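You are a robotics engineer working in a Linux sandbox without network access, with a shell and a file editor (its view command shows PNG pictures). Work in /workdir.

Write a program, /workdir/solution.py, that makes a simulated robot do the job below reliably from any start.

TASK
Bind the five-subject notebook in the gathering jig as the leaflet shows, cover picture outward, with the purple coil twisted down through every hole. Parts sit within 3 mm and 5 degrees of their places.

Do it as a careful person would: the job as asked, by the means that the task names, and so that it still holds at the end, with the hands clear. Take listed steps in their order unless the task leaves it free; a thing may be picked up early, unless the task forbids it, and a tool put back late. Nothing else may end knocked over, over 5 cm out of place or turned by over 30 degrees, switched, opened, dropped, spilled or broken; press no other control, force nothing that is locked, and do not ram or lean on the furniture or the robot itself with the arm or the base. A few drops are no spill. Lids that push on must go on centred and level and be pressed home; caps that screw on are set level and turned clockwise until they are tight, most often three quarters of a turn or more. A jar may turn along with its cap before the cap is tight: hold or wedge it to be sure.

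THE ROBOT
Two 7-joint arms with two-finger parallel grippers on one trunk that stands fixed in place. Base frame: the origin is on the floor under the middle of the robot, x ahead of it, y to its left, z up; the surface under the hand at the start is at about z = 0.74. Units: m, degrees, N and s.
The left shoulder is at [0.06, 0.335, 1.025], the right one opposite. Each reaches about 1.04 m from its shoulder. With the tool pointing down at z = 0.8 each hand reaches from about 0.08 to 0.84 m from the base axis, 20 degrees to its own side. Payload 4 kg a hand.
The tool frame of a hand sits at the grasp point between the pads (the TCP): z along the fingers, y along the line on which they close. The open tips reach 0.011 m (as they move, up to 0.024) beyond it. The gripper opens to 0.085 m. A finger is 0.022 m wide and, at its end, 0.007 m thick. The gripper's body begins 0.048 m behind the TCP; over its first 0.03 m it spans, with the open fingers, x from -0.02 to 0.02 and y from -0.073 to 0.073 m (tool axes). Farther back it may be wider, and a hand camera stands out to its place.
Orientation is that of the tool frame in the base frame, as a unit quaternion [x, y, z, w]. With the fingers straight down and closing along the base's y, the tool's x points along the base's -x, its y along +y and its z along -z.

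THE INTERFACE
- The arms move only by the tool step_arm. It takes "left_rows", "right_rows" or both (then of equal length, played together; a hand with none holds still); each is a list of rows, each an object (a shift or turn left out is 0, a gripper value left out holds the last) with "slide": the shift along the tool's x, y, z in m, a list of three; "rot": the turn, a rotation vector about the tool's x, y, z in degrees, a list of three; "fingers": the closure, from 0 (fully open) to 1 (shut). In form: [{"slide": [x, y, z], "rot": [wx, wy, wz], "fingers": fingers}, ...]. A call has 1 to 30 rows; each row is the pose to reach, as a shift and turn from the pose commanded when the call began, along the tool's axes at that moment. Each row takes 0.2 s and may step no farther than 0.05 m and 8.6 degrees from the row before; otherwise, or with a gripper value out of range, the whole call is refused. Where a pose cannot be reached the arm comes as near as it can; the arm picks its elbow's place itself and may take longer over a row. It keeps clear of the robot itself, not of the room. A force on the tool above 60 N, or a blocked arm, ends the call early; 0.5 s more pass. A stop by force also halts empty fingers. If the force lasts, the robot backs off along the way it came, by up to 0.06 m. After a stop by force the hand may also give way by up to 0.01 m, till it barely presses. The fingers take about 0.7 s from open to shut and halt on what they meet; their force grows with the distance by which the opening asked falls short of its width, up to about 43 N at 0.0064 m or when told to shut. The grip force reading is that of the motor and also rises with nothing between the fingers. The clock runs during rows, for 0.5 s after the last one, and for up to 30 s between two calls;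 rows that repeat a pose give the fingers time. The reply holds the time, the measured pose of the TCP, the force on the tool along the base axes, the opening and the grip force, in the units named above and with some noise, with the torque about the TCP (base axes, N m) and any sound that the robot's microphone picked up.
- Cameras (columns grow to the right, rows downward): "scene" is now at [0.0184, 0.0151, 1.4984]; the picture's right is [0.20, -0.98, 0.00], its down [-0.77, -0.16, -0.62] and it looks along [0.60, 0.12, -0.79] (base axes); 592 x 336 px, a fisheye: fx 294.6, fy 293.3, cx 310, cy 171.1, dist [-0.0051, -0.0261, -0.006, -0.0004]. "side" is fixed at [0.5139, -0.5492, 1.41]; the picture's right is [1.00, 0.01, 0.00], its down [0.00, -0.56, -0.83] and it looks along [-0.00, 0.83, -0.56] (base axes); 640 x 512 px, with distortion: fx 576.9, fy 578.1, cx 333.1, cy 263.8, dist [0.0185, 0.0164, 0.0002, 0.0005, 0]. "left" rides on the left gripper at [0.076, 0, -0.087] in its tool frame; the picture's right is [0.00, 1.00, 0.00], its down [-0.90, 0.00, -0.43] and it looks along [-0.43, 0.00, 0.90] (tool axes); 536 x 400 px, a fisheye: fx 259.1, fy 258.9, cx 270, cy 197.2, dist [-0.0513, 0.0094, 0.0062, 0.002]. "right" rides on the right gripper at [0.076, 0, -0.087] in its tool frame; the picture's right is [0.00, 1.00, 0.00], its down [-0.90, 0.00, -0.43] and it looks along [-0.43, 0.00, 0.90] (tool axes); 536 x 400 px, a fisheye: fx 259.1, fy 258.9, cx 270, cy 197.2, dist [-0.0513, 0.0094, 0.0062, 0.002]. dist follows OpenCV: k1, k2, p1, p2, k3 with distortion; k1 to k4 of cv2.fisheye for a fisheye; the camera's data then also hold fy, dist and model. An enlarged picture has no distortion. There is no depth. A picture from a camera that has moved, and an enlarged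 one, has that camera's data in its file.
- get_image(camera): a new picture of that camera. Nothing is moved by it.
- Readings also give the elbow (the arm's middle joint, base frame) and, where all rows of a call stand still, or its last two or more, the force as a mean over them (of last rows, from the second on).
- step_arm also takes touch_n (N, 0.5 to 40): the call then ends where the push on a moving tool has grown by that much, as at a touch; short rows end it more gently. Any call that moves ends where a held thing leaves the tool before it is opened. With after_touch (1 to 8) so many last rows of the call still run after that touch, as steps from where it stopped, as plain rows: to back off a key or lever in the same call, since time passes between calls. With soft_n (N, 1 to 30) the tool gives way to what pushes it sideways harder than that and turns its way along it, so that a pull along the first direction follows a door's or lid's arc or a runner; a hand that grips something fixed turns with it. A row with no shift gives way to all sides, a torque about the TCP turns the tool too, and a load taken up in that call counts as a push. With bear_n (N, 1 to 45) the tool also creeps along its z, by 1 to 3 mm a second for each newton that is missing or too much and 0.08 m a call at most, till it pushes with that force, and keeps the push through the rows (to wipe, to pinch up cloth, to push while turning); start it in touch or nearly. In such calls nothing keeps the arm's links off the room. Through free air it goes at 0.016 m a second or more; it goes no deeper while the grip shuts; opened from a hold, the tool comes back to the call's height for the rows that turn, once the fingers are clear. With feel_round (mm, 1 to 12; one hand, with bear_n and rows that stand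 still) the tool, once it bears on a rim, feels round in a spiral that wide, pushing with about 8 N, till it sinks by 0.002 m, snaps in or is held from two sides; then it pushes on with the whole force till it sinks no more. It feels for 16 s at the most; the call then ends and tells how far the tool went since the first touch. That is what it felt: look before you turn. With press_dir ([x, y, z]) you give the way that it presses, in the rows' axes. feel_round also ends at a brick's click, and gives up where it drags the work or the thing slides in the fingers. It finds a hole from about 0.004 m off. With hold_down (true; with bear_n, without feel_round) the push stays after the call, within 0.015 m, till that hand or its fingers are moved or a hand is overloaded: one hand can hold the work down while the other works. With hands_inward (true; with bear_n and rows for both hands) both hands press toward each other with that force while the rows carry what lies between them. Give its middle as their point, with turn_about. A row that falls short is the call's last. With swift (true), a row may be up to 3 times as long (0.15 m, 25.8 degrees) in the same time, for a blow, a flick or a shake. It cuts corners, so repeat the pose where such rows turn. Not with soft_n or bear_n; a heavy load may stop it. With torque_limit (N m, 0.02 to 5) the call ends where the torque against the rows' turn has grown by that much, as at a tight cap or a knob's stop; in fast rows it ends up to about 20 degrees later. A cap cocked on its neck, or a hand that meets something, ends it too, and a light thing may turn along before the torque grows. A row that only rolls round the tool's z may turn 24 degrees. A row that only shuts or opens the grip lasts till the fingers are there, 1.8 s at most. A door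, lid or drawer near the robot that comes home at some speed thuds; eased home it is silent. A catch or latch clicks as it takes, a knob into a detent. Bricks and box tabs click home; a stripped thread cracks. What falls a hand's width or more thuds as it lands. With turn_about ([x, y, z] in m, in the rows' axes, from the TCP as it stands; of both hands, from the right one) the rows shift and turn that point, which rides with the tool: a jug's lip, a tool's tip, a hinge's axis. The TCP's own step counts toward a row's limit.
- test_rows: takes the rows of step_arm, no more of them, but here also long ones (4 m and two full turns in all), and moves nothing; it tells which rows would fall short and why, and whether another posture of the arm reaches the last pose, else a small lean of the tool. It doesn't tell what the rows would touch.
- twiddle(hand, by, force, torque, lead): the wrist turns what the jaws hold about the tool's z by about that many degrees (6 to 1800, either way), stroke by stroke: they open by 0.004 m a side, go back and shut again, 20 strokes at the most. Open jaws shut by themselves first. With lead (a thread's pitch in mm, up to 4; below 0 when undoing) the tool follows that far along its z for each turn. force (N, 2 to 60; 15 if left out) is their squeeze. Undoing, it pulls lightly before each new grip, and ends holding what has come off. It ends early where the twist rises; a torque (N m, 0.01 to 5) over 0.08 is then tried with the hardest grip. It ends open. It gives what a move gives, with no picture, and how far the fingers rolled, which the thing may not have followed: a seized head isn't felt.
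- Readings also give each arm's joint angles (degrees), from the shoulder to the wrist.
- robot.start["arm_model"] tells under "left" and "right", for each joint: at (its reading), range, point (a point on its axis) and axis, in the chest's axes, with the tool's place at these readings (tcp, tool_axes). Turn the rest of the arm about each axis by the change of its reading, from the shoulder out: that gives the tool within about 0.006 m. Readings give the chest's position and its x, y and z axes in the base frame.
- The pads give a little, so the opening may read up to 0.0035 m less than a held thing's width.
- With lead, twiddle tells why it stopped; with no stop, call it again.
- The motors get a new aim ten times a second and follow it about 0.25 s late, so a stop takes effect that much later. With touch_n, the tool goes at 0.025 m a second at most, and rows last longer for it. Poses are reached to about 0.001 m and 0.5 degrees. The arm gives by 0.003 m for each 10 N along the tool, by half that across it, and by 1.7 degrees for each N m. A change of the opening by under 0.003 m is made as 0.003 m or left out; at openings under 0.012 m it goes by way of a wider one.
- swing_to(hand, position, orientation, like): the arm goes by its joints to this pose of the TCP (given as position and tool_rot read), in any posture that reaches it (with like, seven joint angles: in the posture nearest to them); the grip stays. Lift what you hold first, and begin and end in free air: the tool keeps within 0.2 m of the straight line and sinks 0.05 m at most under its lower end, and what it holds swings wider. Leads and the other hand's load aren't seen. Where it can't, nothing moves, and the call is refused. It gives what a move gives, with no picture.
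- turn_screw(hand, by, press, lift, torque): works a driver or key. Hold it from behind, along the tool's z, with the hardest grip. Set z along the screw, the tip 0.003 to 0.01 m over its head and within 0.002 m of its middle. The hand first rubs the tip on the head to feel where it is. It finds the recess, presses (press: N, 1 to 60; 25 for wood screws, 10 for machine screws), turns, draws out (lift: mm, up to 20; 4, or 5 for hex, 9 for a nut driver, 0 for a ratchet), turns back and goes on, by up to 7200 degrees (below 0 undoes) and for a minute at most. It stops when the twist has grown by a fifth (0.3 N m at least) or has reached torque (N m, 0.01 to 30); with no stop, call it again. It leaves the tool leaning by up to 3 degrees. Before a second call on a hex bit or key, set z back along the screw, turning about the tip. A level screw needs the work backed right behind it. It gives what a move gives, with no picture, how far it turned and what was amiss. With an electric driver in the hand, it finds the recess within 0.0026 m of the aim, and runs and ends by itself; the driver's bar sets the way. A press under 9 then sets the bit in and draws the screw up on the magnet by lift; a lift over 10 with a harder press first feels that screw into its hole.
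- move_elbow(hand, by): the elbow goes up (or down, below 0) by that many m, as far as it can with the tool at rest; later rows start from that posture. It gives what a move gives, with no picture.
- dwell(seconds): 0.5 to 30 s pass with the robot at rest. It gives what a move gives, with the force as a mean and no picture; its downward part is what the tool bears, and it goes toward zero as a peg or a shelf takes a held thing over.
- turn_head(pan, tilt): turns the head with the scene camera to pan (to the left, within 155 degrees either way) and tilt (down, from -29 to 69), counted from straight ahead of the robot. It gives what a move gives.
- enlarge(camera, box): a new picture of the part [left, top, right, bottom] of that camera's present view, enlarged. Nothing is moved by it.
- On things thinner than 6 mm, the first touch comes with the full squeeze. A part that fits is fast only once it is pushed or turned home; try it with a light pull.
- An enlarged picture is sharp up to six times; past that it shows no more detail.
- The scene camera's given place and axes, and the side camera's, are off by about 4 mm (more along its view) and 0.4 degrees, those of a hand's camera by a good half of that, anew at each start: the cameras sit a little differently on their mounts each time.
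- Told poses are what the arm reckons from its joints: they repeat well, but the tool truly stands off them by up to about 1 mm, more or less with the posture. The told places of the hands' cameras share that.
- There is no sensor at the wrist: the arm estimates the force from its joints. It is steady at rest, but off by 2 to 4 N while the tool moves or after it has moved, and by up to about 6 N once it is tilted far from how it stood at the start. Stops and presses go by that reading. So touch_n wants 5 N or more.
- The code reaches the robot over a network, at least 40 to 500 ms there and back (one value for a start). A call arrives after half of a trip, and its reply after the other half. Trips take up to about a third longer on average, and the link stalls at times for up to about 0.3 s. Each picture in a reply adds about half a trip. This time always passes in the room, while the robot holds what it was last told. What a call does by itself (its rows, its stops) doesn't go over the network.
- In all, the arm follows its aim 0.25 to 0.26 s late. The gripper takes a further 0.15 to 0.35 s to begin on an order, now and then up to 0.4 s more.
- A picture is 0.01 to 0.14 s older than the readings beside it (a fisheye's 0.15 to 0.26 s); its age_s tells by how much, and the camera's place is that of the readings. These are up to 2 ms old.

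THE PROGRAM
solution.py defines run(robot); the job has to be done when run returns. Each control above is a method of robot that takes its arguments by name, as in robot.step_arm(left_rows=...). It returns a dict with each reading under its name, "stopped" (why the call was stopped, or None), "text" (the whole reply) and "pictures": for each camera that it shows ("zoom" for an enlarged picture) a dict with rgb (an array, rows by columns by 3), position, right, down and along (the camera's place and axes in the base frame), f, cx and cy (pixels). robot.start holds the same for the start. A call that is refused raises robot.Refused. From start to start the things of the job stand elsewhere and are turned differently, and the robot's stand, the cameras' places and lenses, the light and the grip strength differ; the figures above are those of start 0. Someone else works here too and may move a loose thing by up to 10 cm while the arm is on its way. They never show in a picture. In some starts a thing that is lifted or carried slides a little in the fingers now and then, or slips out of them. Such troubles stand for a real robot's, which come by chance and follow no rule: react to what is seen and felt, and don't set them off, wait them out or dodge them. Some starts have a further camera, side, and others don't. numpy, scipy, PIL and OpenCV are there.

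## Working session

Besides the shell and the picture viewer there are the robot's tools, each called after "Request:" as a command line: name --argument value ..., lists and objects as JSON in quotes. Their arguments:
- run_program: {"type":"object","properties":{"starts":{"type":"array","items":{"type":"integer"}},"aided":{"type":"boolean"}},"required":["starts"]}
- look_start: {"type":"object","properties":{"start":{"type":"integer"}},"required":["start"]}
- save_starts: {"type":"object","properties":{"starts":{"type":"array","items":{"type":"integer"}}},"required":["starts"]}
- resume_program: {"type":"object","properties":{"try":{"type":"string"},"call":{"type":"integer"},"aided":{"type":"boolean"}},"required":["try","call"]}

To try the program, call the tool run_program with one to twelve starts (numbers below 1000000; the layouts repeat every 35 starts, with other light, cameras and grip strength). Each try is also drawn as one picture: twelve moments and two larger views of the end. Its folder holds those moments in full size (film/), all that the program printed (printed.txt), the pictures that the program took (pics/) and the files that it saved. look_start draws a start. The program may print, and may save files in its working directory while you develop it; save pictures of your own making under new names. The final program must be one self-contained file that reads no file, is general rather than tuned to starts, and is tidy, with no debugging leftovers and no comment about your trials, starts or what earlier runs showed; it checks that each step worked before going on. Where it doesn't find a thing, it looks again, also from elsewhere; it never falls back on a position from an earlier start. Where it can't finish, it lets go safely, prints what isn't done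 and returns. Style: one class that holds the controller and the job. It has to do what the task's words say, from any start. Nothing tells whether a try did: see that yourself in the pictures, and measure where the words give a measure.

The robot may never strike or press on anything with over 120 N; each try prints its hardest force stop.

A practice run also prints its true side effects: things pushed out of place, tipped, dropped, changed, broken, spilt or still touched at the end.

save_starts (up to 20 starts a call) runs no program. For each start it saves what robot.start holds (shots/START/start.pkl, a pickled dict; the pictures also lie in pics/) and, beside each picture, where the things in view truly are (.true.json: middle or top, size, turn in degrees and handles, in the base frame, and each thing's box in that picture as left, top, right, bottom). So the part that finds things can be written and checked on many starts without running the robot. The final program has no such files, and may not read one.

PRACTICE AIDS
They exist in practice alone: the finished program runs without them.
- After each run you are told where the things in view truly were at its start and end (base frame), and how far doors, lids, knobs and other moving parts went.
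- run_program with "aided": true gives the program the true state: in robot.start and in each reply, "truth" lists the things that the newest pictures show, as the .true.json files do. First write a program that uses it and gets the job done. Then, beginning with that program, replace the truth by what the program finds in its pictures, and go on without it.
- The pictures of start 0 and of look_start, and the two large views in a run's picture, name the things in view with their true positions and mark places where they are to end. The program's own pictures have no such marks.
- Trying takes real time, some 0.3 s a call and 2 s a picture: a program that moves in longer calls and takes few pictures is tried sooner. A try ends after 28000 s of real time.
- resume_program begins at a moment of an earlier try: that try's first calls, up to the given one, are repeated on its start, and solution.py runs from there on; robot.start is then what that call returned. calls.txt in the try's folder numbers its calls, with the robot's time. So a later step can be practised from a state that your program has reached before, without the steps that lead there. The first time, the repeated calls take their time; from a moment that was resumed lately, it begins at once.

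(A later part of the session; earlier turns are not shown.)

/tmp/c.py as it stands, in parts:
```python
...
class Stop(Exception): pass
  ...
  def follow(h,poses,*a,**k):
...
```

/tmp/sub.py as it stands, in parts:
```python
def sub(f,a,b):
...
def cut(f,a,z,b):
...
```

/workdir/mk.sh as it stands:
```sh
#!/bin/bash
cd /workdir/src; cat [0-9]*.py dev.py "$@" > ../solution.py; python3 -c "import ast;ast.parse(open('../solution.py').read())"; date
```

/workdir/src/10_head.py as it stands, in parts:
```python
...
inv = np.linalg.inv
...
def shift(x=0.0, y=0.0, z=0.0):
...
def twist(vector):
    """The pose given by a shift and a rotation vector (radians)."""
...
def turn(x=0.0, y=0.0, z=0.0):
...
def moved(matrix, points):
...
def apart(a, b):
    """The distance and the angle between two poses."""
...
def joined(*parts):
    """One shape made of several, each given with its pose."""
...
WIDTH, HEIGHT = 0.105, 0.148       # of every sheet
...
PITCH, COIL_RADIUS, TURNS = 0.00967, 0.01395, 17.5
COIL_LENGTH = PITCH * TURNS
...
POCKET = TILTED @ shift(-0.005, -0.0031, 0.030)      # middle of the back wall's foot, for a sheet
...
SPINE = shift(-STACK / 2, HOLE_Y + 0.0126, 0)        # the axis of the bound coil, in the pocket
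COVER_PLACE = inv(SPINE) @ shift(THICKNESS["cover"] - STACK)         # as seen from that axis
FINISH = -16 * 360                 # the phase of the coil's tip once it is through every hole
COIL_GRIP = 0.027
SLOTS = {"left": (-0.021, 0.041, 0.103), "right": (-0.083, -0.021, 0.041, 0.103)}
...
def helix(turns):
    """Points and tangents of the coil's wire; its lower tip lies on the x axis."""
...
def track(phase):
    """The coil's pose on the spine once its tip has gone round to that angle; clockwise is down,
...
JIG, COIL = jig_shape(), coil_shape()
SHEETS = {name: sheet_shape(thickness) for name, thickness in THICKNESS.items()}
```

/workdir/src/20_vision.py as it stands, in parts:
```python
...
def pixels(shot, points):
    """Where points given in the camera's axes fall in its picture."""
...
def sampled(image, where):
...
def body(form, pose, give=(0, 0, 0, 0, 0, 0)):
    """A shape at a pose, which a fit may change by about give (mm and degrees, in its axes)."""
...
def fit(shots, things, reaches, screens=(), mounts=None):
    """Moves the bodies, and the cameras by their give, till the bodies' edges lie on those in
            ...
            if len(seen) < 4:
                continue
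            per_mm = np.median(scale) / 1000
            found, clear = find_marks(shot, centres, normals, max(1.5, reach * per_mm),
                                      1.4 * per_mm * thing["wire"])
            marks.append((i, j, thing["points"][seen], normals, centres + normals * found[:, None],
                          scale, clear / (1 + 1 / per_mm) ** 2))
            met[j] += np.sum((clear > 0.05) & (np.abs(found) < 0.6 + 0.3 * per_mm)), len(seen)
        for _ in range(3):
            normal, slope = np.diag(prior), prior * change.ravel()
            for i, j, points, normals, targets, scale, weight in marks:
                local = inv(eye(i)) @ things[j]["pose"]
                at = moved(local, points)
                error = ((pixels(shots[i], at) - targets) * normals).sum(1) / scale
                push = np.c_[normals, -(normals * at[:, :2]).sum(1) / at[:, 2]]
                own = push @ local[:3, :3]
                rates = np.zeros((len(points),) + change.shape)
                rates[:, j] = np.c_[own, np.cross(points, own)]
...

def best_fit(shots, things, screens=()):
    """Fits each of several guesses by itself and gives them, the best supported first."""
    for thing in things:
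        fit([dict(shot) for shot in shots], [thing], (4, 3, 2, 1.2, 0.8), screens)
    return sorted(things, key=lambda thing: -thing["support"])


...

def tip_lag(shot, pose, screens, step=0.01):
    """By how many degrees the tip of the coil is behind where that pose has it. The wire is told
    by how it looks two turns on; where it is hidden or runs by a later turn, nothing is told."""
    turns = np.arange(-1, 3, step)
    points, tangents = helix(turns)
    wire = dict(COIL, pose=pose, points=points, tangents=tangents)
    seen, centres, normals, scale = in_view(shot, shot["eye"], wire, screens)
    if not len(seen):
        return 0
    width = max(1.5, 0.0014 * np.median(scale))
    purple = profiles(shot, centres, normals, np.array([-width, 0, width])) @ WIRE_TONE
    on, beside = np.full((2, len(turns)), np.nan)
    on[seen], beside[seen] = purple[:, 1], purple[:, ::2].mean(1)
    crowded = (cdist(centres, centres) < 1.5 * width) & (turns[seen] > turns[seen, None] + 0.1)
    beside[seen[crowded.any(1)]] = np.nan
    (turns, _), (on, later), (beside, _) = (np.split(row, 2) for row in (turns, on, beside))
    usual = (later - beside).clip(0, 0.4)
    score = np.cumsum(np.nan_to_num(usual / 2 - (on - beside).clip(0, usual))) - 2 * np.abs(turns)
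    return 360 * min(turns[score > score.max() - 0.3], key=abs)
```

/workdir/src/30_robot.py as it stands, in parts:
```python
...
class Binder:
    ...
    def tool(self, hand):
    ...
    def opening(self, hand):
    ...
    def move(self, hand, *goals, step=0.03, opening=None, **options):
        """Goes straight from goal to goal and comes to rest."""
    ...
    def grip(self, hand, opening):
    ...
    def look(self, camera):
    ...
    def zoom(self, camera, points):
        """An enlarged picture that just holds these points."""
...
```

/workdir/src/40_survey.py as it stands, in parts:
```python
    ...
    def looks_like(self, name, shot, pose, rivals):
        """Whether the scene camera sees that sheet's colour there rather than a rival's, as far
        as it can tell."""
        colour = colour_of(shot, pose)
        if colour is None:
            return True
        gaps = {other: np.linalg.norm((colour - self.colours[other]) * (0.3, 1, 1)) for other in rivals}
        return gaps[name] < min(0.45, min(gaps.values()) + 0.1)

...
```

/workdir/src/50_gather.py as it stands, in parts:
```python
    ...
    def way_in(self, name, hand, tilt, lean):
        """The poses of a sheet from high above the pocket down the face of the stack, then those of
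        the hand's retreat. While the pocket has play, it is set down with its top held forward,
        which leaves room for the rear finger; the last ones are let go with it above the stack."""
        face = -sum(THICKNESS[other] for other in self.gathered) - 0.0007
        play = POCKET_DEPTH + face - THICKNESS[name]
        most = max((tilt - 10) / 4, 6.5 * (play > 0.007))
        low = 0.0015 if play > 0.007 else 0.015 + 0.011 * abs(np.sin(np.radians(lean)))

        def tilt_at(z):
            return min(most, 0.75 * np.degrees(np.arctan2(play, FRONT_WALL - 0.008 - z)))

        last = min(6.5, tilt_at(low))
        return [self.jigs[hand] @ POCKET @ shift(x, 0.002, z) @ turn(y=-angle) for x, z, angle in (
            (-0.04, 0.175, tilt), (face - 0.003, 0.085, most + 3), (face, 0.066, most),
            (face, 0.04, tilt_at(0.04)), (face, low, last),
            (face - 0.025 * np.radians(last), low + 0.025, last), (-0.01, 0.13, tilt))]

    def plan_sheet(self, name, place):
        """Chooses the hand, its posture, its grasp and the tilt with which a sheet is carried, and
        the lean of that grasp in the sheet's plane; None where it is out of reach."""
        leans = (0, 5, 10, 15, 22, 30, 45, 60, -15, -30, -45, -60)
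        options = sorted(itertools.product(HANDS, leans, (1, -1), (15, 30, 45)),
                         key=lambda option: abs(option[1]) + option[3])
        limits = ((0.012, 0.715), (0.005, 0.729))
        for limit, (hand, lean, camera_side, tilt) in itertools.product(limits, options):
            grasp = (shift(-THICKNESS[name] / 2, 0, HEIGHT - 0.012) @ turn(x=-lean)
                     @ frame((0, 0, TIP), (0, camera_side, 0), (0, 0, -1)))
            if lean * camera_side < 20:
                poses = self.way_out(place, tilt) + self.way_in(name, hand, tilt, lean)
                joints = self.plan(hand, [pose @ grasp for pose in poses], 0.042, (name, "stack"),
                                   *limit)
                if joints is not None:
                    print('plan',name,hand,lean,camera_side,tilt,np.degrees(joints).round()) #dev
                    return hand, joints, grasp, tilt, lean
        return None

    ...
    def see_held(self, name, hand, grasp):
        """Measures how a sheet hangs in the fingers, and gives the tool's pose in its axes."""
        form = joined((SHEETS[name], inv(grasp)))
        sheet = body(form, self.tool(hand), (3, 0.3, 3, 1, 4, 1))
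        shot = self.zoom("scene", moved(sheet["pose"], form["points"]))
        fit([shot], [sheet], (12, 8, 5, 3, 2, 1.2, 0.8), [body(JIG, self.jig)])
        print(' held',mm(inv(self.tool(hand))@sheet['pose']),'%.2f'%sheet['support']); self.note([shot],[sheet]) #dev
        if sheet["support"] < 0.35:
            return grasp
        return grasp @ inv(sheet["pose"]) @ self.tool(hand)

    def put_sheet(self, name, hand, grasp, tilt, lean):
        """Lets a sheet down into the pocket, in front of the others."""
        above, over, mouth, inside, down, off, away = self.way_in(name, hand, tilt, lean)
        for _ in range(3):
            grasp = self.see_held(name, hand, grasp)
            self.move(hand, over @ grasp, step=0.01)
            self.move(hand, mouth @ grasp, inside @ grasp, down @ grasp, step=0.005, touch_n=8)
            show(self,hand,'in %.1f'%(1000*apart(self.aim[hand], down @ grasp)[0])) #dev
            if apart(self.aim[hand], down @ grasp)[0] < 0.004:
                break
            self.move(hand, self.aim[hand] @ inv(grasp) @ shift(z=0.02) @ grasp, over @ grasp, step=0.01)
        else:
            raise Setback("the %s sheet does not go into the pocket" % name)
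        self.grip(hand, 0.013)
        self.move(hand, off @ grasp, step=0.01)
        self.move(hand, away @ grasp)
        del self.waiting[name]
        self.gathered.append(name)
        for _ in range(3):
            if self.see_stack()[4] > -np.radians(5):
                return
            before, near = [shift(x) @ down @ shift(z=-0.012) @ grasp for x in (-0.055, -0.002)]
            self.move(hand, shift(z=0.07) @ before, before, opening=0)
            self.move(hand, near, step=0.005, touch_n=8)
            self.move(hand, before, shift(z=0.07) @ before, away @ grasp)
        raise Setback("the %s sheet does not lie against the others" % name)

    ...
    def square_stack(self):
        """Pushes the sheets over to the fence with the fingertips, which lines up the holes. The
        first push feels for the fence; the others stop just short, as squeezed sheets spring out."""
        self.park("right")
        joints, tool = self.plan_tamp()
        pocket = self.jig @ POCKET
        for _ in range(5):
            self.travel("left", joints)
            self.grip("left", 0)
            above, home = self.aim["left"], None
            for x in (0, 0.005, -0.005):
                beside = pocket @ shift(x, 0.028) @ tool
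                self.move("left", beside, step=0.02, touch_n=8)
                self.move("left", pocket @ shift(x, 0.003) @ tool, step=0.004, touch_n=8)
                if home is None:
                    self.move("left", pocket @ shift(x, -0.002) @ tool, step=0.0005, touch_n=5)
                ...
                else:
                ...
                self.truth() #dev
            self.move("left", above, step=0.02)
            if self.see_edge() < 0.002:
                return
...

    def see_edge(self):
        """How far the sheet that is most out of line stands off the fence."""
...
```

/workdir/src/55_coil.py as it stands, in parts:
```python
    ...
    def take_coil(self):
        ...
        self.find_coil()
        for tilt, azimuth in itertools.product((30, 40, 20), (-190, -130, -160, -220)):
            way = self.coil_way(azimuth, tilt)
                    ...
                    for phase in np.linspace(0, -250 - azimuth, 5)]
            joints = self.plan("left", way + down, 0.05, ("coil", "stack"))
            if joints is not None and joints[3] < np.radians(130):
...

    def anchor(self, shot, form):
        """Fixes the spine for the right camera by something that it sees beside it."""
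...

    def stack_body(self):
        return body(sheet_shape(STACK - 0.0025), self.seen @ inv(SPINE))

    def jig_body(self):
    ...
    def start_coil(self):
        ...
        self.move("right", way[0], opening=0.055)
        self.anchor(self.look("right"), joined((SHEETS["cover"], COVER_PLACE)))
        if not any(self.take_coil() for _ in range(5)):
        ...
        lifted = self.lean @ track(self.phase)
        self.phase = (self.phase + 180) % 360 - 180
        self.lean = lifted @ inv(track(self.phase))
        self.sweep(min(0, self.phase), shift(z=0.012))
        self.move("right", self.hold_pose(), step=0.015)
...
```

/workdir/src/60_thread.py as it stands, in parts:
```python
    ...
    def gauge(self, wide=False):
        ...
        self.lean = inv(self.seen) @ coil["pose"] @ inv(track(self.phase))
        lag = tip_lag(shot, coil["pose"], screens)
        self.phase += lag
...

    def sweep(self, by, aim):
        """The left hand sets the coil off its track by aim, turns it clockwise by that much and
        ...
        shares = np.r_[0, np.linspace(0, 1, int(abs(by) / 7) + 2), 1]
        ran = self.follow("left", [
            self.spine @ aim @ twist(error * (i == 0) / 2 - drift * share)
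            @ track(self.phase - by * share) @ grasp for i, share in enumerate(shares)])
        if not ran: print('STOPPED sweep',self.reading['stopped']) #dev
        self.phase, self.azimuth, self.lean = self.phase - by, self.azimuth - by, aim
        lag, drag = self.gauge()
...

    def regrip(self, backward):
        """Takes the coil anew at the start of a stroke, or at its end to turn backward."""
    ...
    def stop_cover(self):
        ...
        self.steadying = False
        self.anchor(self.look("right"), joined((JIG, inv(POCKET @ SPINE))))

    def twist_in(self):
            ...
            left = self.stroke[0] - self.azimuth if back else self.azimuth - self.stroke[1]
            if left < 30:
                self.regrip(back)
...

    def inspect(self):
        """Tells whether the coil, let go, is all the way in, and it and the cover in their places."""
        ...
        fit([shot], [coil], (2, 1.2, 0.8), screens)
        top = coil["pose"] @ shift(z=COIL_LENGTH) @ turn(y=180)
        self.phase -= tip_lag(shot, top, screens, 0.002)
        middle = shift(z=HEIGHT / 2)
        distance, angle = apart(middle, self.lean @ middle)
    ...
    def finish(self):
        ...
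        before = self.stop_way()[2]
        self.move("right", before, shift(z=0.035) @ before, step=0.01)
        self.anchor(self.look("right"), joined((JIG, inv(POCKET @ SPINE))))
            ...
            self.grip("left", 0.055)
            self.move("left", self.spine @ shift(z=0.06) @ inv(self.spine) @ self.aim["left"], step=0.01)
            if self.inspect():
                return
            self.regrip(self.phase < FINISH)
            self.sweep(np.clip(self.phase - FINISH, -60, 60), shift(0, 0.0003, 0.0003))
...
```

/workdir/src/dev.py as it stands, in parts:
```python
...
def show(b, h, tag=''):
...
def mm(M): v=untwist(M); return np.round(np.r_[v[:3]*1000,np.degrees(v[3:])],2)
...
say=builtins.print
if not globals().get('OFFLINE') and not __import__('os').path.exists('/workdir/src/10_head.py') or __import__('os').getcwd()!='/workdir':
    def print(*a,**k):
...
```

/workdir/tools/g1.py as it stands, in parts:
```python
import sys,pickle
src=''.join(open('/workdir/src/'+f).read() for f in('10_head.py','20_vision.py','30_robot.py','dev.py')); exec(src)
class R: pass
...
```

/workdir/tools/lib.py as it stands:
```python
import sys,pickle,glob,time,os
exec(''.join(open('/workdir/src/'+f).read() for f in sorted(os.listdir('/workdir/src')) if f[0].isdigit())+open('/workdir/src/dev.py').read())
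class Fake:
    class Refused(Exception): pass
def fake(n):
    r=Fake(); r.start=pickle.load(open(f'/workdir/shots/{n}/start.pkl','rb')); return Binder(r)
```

View /workdir/v/a.png

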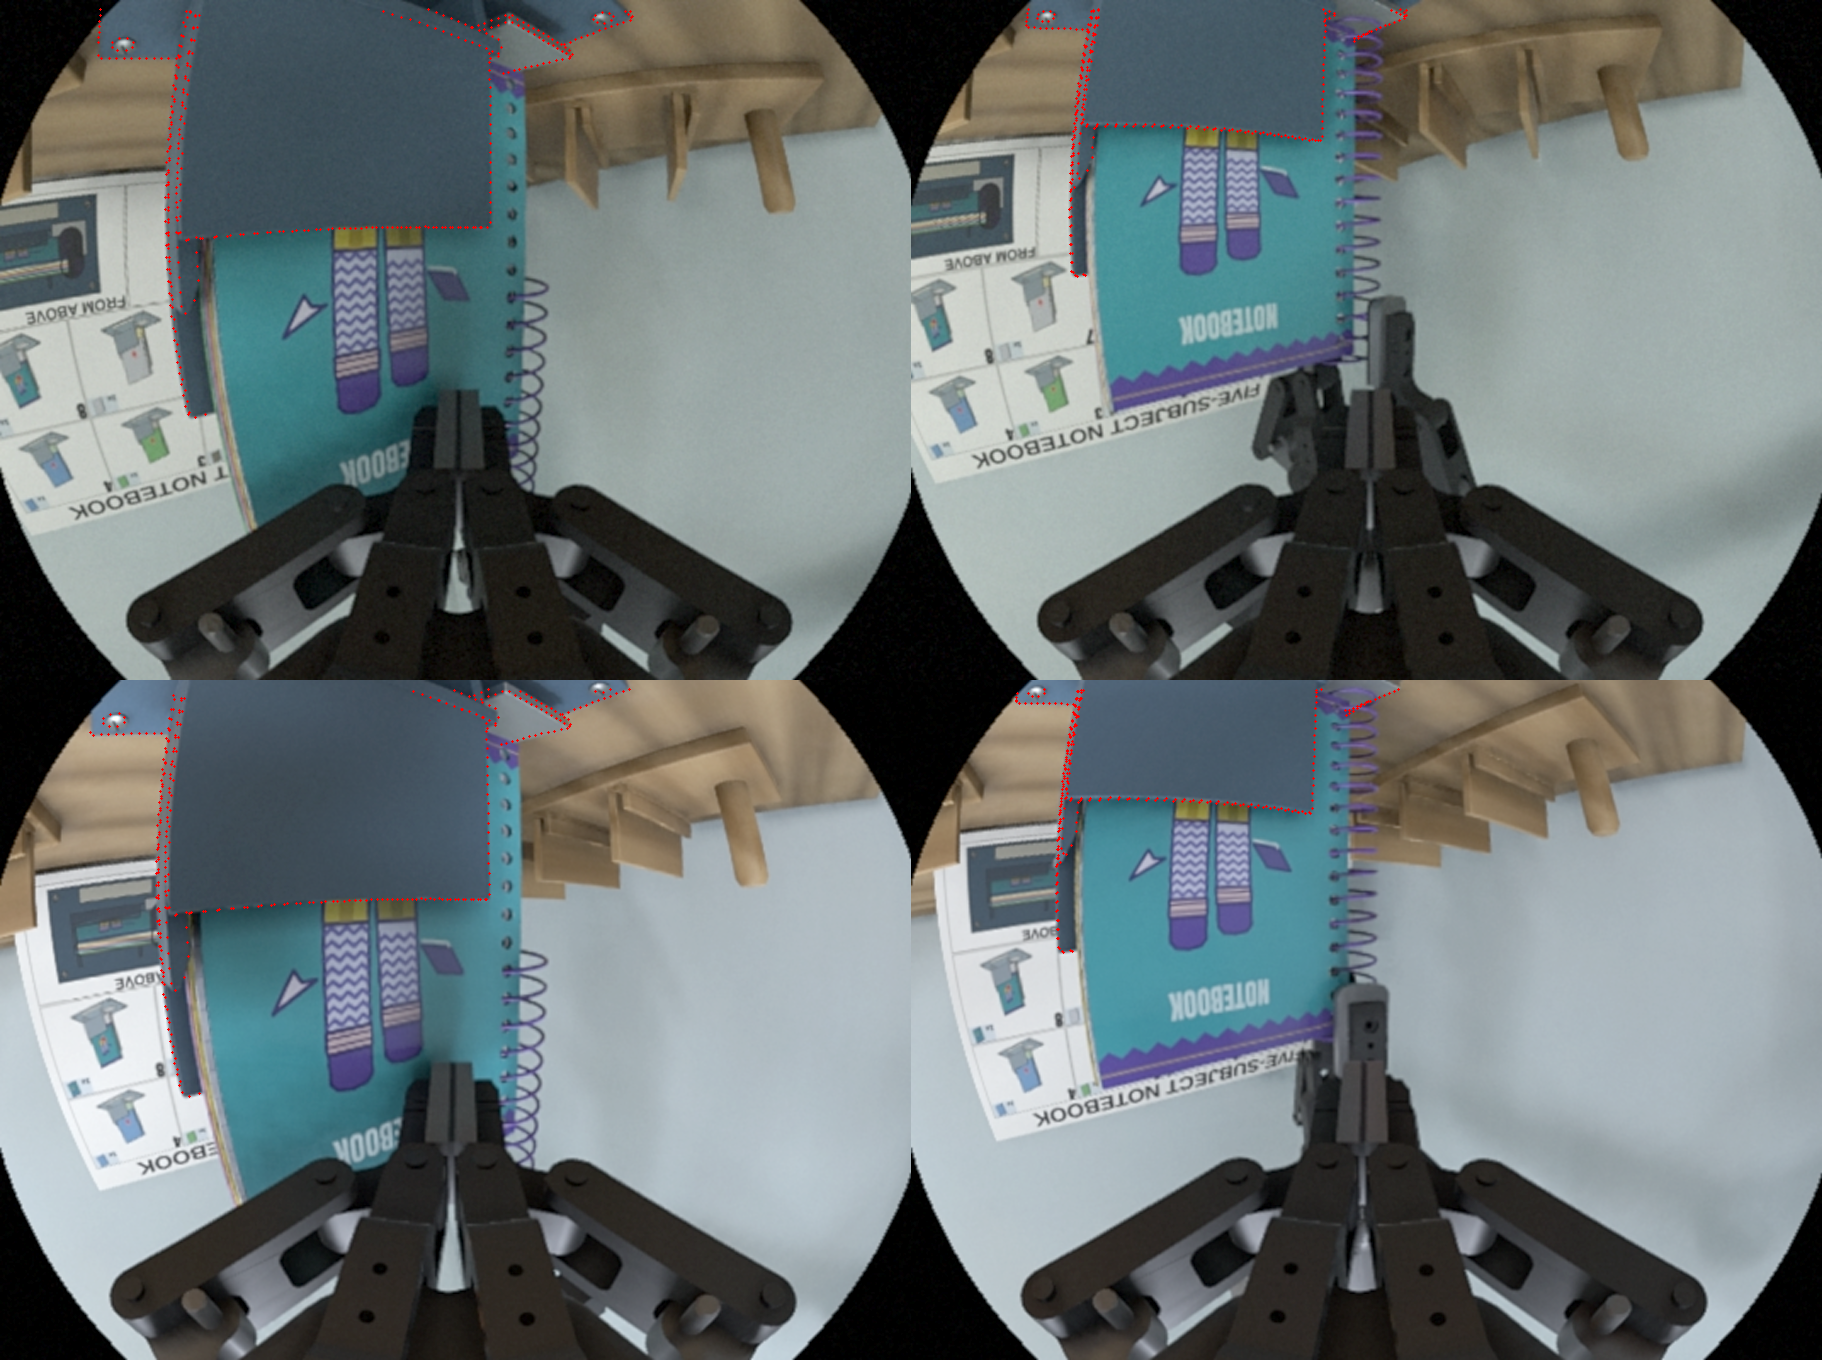

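```bash
cd /workdir/runs; grep -B2 "^edge \[" 034*/log.txt | grep -v "edgejig\|^--" | sed 's/p([^ ]* \([^ ]*\) [^)]*)/\1/g' | cut -c1-150; cat ../tools/h4.py; cat /tmp/c.py
```

```text
034_start35/log.txt-   T b(-1.1 1.1 -0.5|0 80) 0.1 0.1 0.1 0.1 0.1 f(-15.4 0.1 0.0|0 80)
034_start35/log.txt:edge [0.4] [0.34] 0.008
034_start36/log.txt-   T b(-1.1 5.1 -0.5|0 80) 1.1 0.1 0.1 0.1 0.1 f(-15.2 0.1 -0.9|0 80)
034_start36/log.txt:edge [0.2 4. ] [0.4  0.39] 0.003
034_start36/log.txt-   T b(-1.1 1.1 -0.5|0 80) 0.1 0.1 0.1 0.1 0.1 f(-15.4 0.1 0.0|1 80)
034_start36/log.txt:edge [0.] [0.37] 0.003
034_start37/log.txt-   T b(-1.1 0.1 -0.5|0 80) 0.1 0.1 0.1 0.1 0.1 f(-15.2 0.1 -0.9|0 80)
034_start37/log.txt:edge [-0.4] [0.32] 0.009
034_start38/log.txt-   T b(-2.1 1.1 -0.7|-1 80) 1.1 0.1 0.1 0.1 0.1 f(-16.4 0.1 -0.1|-1 80)
034_start38/log.txt:edge [0.4] [0.45] 0.006
034_start46/log.txt-   T b(-1.1 1.1 -0.5|-1 80) 0.1 0.1 0.1 0.1 1.1 f(-16.4 1.1 -0.1|0 80)
034_start46/log.txt:edge [0.4] [0.33] 0.005
034_start47/log.txt-   T b(-1.1 0.1 -0.5|0 80) 0.1 0.1 0.1 0.1 0.1 f(-15.4 1.1 0.0|0 80)
034_start47/log.txt:edge [0.] [0.35] 0.007
034_start49/log.txt-   T b(-1.1 1.1 -0.5|0 80) 0.1 1.1 1.1 0.1 0.1 f(-15.2 1.1 -0.9|0 80)
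034_start49/log.txt:edge [0.6] [0.35] 0.006
034_start51/log.txt-   T b(-1.1 1.1 -0.5|0 80) 0.1 0.1 0.1 0.1 0.1 f(-15.4 1.1 0.0|0 80)
034_start51/log.txt:edge [0.4] [0.34] 0.006
034_start53/log.txt-   T b(-1.1 0.1 -0.5|0 80) 0.1 0.1 0.1 0.1 0.1 f(-15.4 0.1 0.0|0 80)
034_start53/log.txt:edge [-0.4] [0.3] 0.014
034_start54/log.txt-   T b(-1.1 2.1 -0.5|0 80) 0.1 0.1 0.1 0.1 0.1 f(-15.4 1.1 0.0|0 80)
034_start54/log.txt:edge [0.6] [0.31] 0.005
exec(open('/workdir/tools/lib.py').read())
import json
def truths(n):
    T={t['name']:t for f in glob.glob(f'/workdir/shots/{n%35}/pics/*.true.json') for t in json.load(open(f))['things']}
    return {s:shift(*T[k]['centre'][:2],.74)@turn(z=T[k]['yaw']+90)@shift(-o) for s,k,o in(('left','front cover',.041),('right','back board',-.021))}
JJ=np.load('/workdir/tools/jigs.npy')
def layout(n):
    b=fake(n); b.reading=dict(b.reading)
    for h in HANDS: b.reading[h+'_joint angles']=np.degrees(PARKED); b.aim[h]=b.chain(h,PARKED)[0]
    b.jig=shift(round((JJ[n][0]-.008)/.05)*.05+.008,round((JJ[n][1]+.008)/.05)*.05-.008,.74); b.jigs={h:b.jig for h in HANDS}; b.racks=truths(n); b.coil=b.racks['left']@PEG
    b.waiting=dict(zip(['pink','cover','green','yellow','back board','white','blue'],[(s,x) for s in HANDS for x in SLOTS[s]]))
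    def swing(h,q): b.reading[h+'_joint angles']=np.degrees(q); b.aim[h]=b.chain(h,q)[0]; b.swings+=1; return True
    b.swing=swing; b.swings=0
    return b
if __name__=='__main__':
  import io,contextlib
  for n in range(20):
    b=layout(n); t=time.time(); s=''
    for name in ORDER:
        side,slot=b.waiting[name]
        for k in range(3):
            with contextlib.redirect_stdout(io.StringIO()): P=b.plan_sheet(name,b.racks[side]@slot_place(slot))
            if P: break
            b.place_rack(side,b.racks[side]@shift(-.02)); s+=' PULL'
        if P:
            h,q,g,ti,le=P; b.swings=0; b.travel(h,q); s+=' %s%d/%d'%(h[0],le,ti)+'*'*(b.swings-1); b.swing(h,PARKED)
        del b.waiting[name]; b.gathered.append(name)
    try: b.plan_tamp()
    except Setback: s+=' notamp'
    print(n,s,'%.1fs'%(time.time()-t))
__name__='x'
exec(open('/workdir/tools/h4.py').read())
class Stop(Exception): pass
for n in range(20):
  b=layout(n); b.waiting={}; b.gathered=list(ORDER)
  b.grip=lambda *a:0; b.anchor=lambda *a:0; b.look=lambda *a:0; b.find_coil=lambda *a:0
  def follow(h,poses,*a,**k):
      q=b.play(h,b.joints(h),poses); assert q,(h,'play'); b.rooms.append(b.room(h,q,.05,('stack','coil'))); b.reading[h+'_joint angles']=np.degrees(q[-1]); b.aim[h]=poses[-1]; return True
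  b.follow=follow; b.rooms=[]; b.gauge=lambda **k:(0,0)
  try:
    b.start_coil(); r=min(b.rooms); b.rooms=[]; tl=[]
    import io,contextlib
    with contextlib.redirect_stdout(io.StringIO()) as f: b.twist_in()
    print(n,round(r,3),round(min(b.rooms),3),''.join(l.split()[2][0] for l in f.getvalue().splitlines() if l.startswith('regrip')),b.phase)
  except Setback as e: print(n,'FAIL',e,b.phase)
```

```bash
cd /workdir; cat > /tmp/e.py <<'E'
exec(open('/tmp/sub.py').read())
sub('20_vision.py','def best_fit(shots, things, screens=()):','def best_fit(shots, things, screens=(), reaches=(4, 3, 2, 1.2, 0.8)):')
sub('20_vision.py','[thing], (4, 3, 2, 1.2, 0.8), screens)','[thing], reaches, screens)')
sub('20_vision.py','def tip_lag(shot, pose, screens, step=0.01):','def tip_lag(shot, pose, screens):')
sub('20_vision.py','np.arange(-1, 3, step)','np.arange(-1, 3, 0.01)')
open('/workdir/src/20_vision.py','a').write('''

def tail_lag(shot, pose):
    """The same, more finely, for the coil's upper end where it stands free before the wall."""
    angles = np.arange(-60, 60, 0.5)
    where = pixels(shot, moved(inv(shot["eye"]) @ pose, helix(TURNS + angles / 360)[0][None]))
    purple = sampled(shot["tones"], where)[0, :, 2]
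    on, off = np.median(purple[:30]), np.median(purple[-30:])
    if on - off < 0.15:
        return 0
    return angles[np.cumsum(purple - (on + off) / 2).argmax()] - 2.3     # less the rim of its end
''')
sub('10_head.py','COIL_GRIP = 0.027','COIL_GRIP = 0.027                  # the opening asked of fingers that hold the coil\nBITE = 0.018                       # how far the fingers reach over the top edge of a sheet')
sub('40_survey.py','min(0.45, min(gaps.values()) + 0.1)','min(0.7, min(gaps.values()) + 0.1)')
sub('50_gather.py','low = 0.0015 if play > 0.007 else 0.015 + 0.011 * abs(np.sin(np.radians(lean)))','low = BITE + (-0.0105 if play > 0.007 else 0.003 + 0.011 * abs(np.sin(np.radians(lean))))')
sub('50_gather.py','0, HEIGHT - 0.012) @','0, HEIGHT - BITE) @')
cut('50_gather.py','        sheet = body(form, self.tool(hand), (3, 0.3, 3, 1, 4, 1))',"        print(' held'",'''        shot = self.zoom("scene", moved(self.tool(hand), form["points"]))
        guesses = [body(form, self.tool(hand) @ shift(z=z) @ turn(y=swung), (3, 0.3, 3, 1, 4, 1))
                   for z in (0, 0.005, 0.01, 0.015) for swung in (0, -4, 4)]
        sheet = best_fit([shot], guesses, [body(JIG, self.jig)], (8, 5, 3, 2, 1.2, 0.8))[0]
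''')
cut('50_gather.py','        for _ in range(3):\n            grasp = self.see_held','        self.grip(hand, 0.013)','''        for again in range(3):
            if again:
                self.move(hand, self.aim[hand] @ inv(grasp) @ shift(z=0.02) @ grasp, over @ grasp,
                          step=0.01)
            grasp = self.see_held(name, hand, grasp)
            self.move(hand, over @ grasp, step=0.01)
            self.move(hand, mouth @ grasp, inside @ grasp, down @ grasp, step=0.005, touch_n=8)
            show(self,hand,'in %.1f'%(1000*apart(self.aim[hand], down @ grasp)[0])) #dev
            if apart(self.aim[hand], down @ grasp)[0] < 0.004:
                break
''')
sub('50_gather.py','        self.move(hand, off @ grasp, step=0.01)\n','        self.move(hand, self.aim[hand] @ inv(down @ grasp) @ off @ grasp, step=0.01)\n')
sub('50_gather.py','self.see_edge() < 0.002','self.see_edge() < 0.0013')
cut('55_coil.py','        for tilt, azimuth in itertools.product((30, 40, 20)','            way = ','''        for reach, tilt, azimuth in itertools.product((0.705, 0.725), (30, 40, 20),
                                                      (-190, -130, -160, -220)):
''')
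sub('55_coil.py','0.05, ("coil", "stack"))','0.05, ("coil", "stack"), reach=reach)')
cut('55_coil.py','    def anchor(','    def stack_body','''    def anchor(self, form, place, corner):
        """Fixes the spine for the right camera by a thing at a known place beside it. The outline
        tells the way to a corner of it better than how far that is, so several depths are tried."""
        shot, screens = self.look("right"), [self.stack_body(), self.jig_body()]
        thing = body(joined((form, place)), self.seen, (2, 2, 2, 0.4, 0.4, 0.4))
        fit([dict(shot)], [thing], (4, 3, 2), screens)
        sight = shot["eye"][:3, 3] - moved(thing["pose"] @ place, corner)
        sight /= np.linalg.norm(sight)
        guesses = [body(thing, shift(*sight * depth) @ thing["pose"], (1, 1, 1, 0.4, 0.4, 0.4))
                   for depth in np.linspace(-0.012, 0.012, 17)]
        thing = best_fit([shot], guesses, screens, (1.2, 1.2, 0.8, 0.6))[0]
        print('anchor',mm(inv(self.seen)@thing['pose']),'%.2f'%thing['support']); self.note([shot],[thing]) #dev
        if thing["support"] > 0.6:
            self.seen = thing["pose"]

    def anchor_on_cover(self):
        self.anchor(SHEETS["cover"], COVER_PLACE @ shift(y=0.0004), (0, WIDTH / 2, HEIGHT))

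    def anchor_on_jig(self):
        self.anchor(JIG, inv(POCKET @ SPINE), (0, 0.025, 0.08))

''')
f='/workdir/src/55_coil.py'; s=open(f).read().replace('self.anchor(self.look("right"), joined((SHEETS["cover"], COVER_PLACE)))','self.anchor_on_cover()'); open(f,'w').write(s)
f='/workdir/src/60_thread.py'; s=open(f).read().replace('self.anchor(self.look("right"), joined((JIG, inv(POCKET @ SPINE))))','self.anchor_on_jig()'); open(f,'w').write(s)
sub('55_coil.py','(self.phase + 180) % 360 - 180','(self.phase + 35) % 360 - 35')
sub('55_coil.py','self.sweep(min(0, self.phase), shift(z=0.012))','self.sweep(0, shift(z=0.012))')
sub('60_thread.py','lag = tip_lag(shot, coil["pose"], screens)','lag = tip_lag(shot, coil["pose"], screens) if coil["support"] > 0.4 else 0')
sub('60_thread.py','''        ran = self.follow("left", [
            self.spine @ aim @ twist(error * (i == 0) / 2 - drift * share)
            @ track(self.phase - by * share) @ grasp for i, share in enumerate(shares)])
        if not ran: print('STOPPED sweep',self.reading['stopped']) #dev
''','''        poses = [self.spine @ aim @ twist(error * (i == 0) / 2 - drift * share)
                 @ track(self.phase - by * share) @ grasp for i, share in enumerate(shares)]
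        if not self.follow("left", poses):
            print('STOPPED sweep',self.reading['stopped']) #dev
            by -= np.sign(by) * min(abs(by), apart(self.aim["left"], poses[-1])[1])
''')
cut('60_thread.py','            if left < 30:','            aside =','''            if left < 25 or self.opening("left") < COIL_GRIP + 0.0005:
                self.regrip(back)
                left = 60
            most = 60 if self.phase < -360 else 30
            by = -min(60, left) if back else min(most, left, self.phase - FINISH)
''')
sub('60_thread.py','''        top = coil["pose"] @ shift(z=COIL_LENGTH) @ turn(y=180)
        self.phase -= tip_lag(shot, top, screens, 0.002)
''','''        self.phase += tail_lag(shot, coil["pose"])
''')
sub('60_thread.py','shift(z=0.035) @ before','shift(z=0.04) @ before')
sub('60_thread.py','''            self.move("left", self.spine @ shift(z=0.06) @ inv(self.spine) @ self.aim["left"], step=0.01)
            if self.inspect():
                return
''','''            held, above, aside = (self.spine @ shift(x, 0, z) @ inv(self.spine) @ self.aim["left"]
                                  for x, z in ((0, 0), (0, 0.04), (-0.02, 0.055)))
            self.move("left", above, aside, step=0.01)
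            if self.inspect():
                return
            self.move("left", above, held, step=0.01)
''')
E
python3 /tmp/e.py; sed -i 's/b.anchor=lambda \*a:0/b.anchor=lambda *a:0; b.opening=lambda h:0.03/' /tmp/c.py; python3 /tmp/c.py 2>&1 | grep -v "^right\|^saved\|^coil" ; python3 tools/h4.py
```

```text
take coil 30 -190 [-34.   6. -16. 126. -33.  27.  61.]
Traceback (most recent call last):
  File "/tmp/c.py", line 13, in <module>
    with contextlib.redirect_stdout(io.StringIO()) as f: b.twist_in()
                                                         ~~~~~~~~~~^^
  File "<string>", line 1429, in twist_in
  File "<string>", line 1550, in _truth
AttributeError: 'Fake' object has no attribute 'get_image'
tamp 25 1
0  l0/15 l-15/15 l30/15 l0/15 l0/15 l5/15 l0/15 0.5s
tamp 25 1
1  l0/15 l0/30 r-45/15 l0/15 l0/30 l15/30 l5/15 7.1s
tamp 25 1
2  l45/15 l0/15 r-45/15 l0/15 l5/30 r-45/30 r-60/15 5.5s
tamp 25 1
3  l5/15 l0/15 l45/15 l0/15 l0/15 l22/15 l0/15 1.6s
tamp 25 1
4  l30/15 l-15/15 r-45/15 l0/15 l10/15 r-30/30 l0/15 1.3s
tamp 25 1
5  l0/15 l0/30 l10/15 l0/15 l0/15 l0/15 l0/15 1.8s
tamp 25 1
6  l0/15 l0/15 l30/15 l0/15 l0/15 l10/15 l0/15 0.5s
tamp 25 1
7  l0/15 l0/15 l10/15 l0/15 l0/15 l0/15 l0/15 0.3s
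tamp 25 1
8  l0/15 l5/30 l22/15 l0/15 l0/15 l10/15 l0/15 1.0s
tamp 25 1
9  l0/15 l0/15 l22/15 l0/15 l0/15 l5/15 l0/15 0.4s
tamp 25 1
10  l5/15 l0/30 l30/15 l0/15 l0/15 l15/15 l0/15 1.2s
tamp 25 1
11  l10/15 l-15/15 l22/15 l0/15 l0/30 l15/15 l5/30 0.8s
tamp 25 1
12  l15/15 PULL l0/30 r-45/15 l0/15 l5/30 l45/30 l10/15 2.5s
tamp 25 1
13  l0/15 l0/15 l10/15 l0/15 l0/15 l0/15 l0/15 0.3s
tamp 25 1
14  l0/15 l0/15 r-30/15 l0/15 l0/15 l15/30 l0/15 0.6s
tamp 25 1
15  l0/15 l0/15 l22/15 l0/15 l0/15 l10/15 l0/15 0.3s
tamp 25 1
16  l0/15 l0/15 l15/15 l0/15 l0/15 l0/15 l0/15 0.3s
tamp 25 1
17  l0/15 l0/15 r-45/15 l0/15 l0/30 l5/30 l5/15 4.1s
tamp 25 1
18  l22/15 l0/30 l45/15 l5/15 l10/30 l30/15 l5/30 6.5s
tamp 25 1
19  l15/15 PULL l0/30 l30/15 l0/15 l5/15 l22/15 l0/15 1.5s
```

```bash
cd /workdir; sed -i 's/b.opening=lambda h:0.03/b.opening=lambda h:0.03; b.truth=lambda:0; keep=lambda *a:0/' /tmp/c.py; cp /tmp/c.py tools/c.py; python3 /tmp/c.py 2>&1 | grep -v "^right\|^saved\|^coil" | paste - -
```

```text
take coil 30 -190 [-34.   6. -16. 126. -33.  27.  61.]	0 0.012 0.004 111111111111111111111111111111111111111111110000000 -5760
take coil 30 -160 [ 32.  19.  17. 108.  32.  46. -89.]	1 0.012 0.004 3333333333331111111111111111111111111111111000000000 -5760
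take coil 30 -160 [  7.   4.   7. 128.  20.  20. -31.]	2 0.012 0.004 3333333333333333111111111111111111111111111000000000 -5760
take coil 30 -190 [-42.   5. -17. 127. -37.  30.  70.]	3 0.012 0.004 111111111111111111111111111111111111111111110000000 -5760
take coil 30 -130 [ 24.   9.  15. 122.  35.  31. -69.]	4 0.014 0.004 111111111111111111111111111111111111111111100000000 -5760
take coil 30 -190 [-39.   8. -15. 124. -28.  24.  50.]	5 0.012 0.004 111111111111111111111111111111111111111111110000000 -5760
take coil 30 -130 [  40.    8.   13.  123.   36.   53. -109.]	6 0.014 0.004 111111111111111111111111111111111111111111100000000 -5760
take coil 30 -190 [-35.   5. -17. 127. -37.  30.  70.]	7 0.012 0.004 111111111111111111111111111111111111111111110000000 -5760
take coil 30 -190 [  5.   8.   1. 123.   4.  19.  -6.]	8 0.012 0.004 111111111111111111111111111111111111111111110000000 -5760
take coil 30 -130 [ -2.   3.  10. 129.  29.  23. -48.]	9 0.014 0.004 111111111111111111111111111111111111111111100000000 -5760
take coil 30 -190 [-33.  10. -18. 120. -31.  28.  61.]	10 0.011 0.004 111111111111111111111111111111111111111111110000000 -5760
take coil 30 -130 [ 11.  13.  13. 117.  25.  26. -48.]	11 0.014 0.004 333333333333111111111111111111111111111111100000000 -5760
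take coil 30 -160 [ -5.  10.  -1. 120.   1.  20.  -1.]	12 0.012 0.004 3333333333333331111111111111111111111111111000000000 -5760
take coil 30 -190 [-42.   4. -15. 128. -33.  25.  57.]	13 0.012 0.004 111111111111111111111111111111111111111111110000000 -5760
take coil 30 -130 [  33.   17.   14.  112.   31.   58. -110.]	14 0.014 0.004 111111111111111111111111111111111111111111100000000 -5760
take coil 30 -130 [  36.   16.   15.  112.   32.   55. -107.]	15 0.014 0.004 111111111111111111111111111111111111111111100000000 -5760
take coil 30 -190 [-32.   3. -11. 129. -25.  21.  40.]	16 0.012 0.004 111111111111111111111111111111111111111111110000000 -5760
take coil 30 -160 [-21.   5.  -5. 126.  -8.  19.  13.]	17 0.012 0.004 3333333333331111111111111111111111111111111000000000 -5760
take coil 30 -190 [-17.   4.  -7. 127. -14.  19.  23.]	18 0.012 0.004 333333333333333311111111111111111111111111110000000 -5760
take coil 30 -190 [-19.   9. -10. 122. -16.  21.  28.]	19 0.012 0.004 111111111111111111111111111111111111111111110000000 -5760
```

```bash
cd /workdir; ./mk.sh; df -h /workdir | tail -1; du -sh runs
```

```text
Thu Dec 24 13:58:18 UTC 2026
/dev/vda        252G  5.2G   76G   7% /
3.7G	runs
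```

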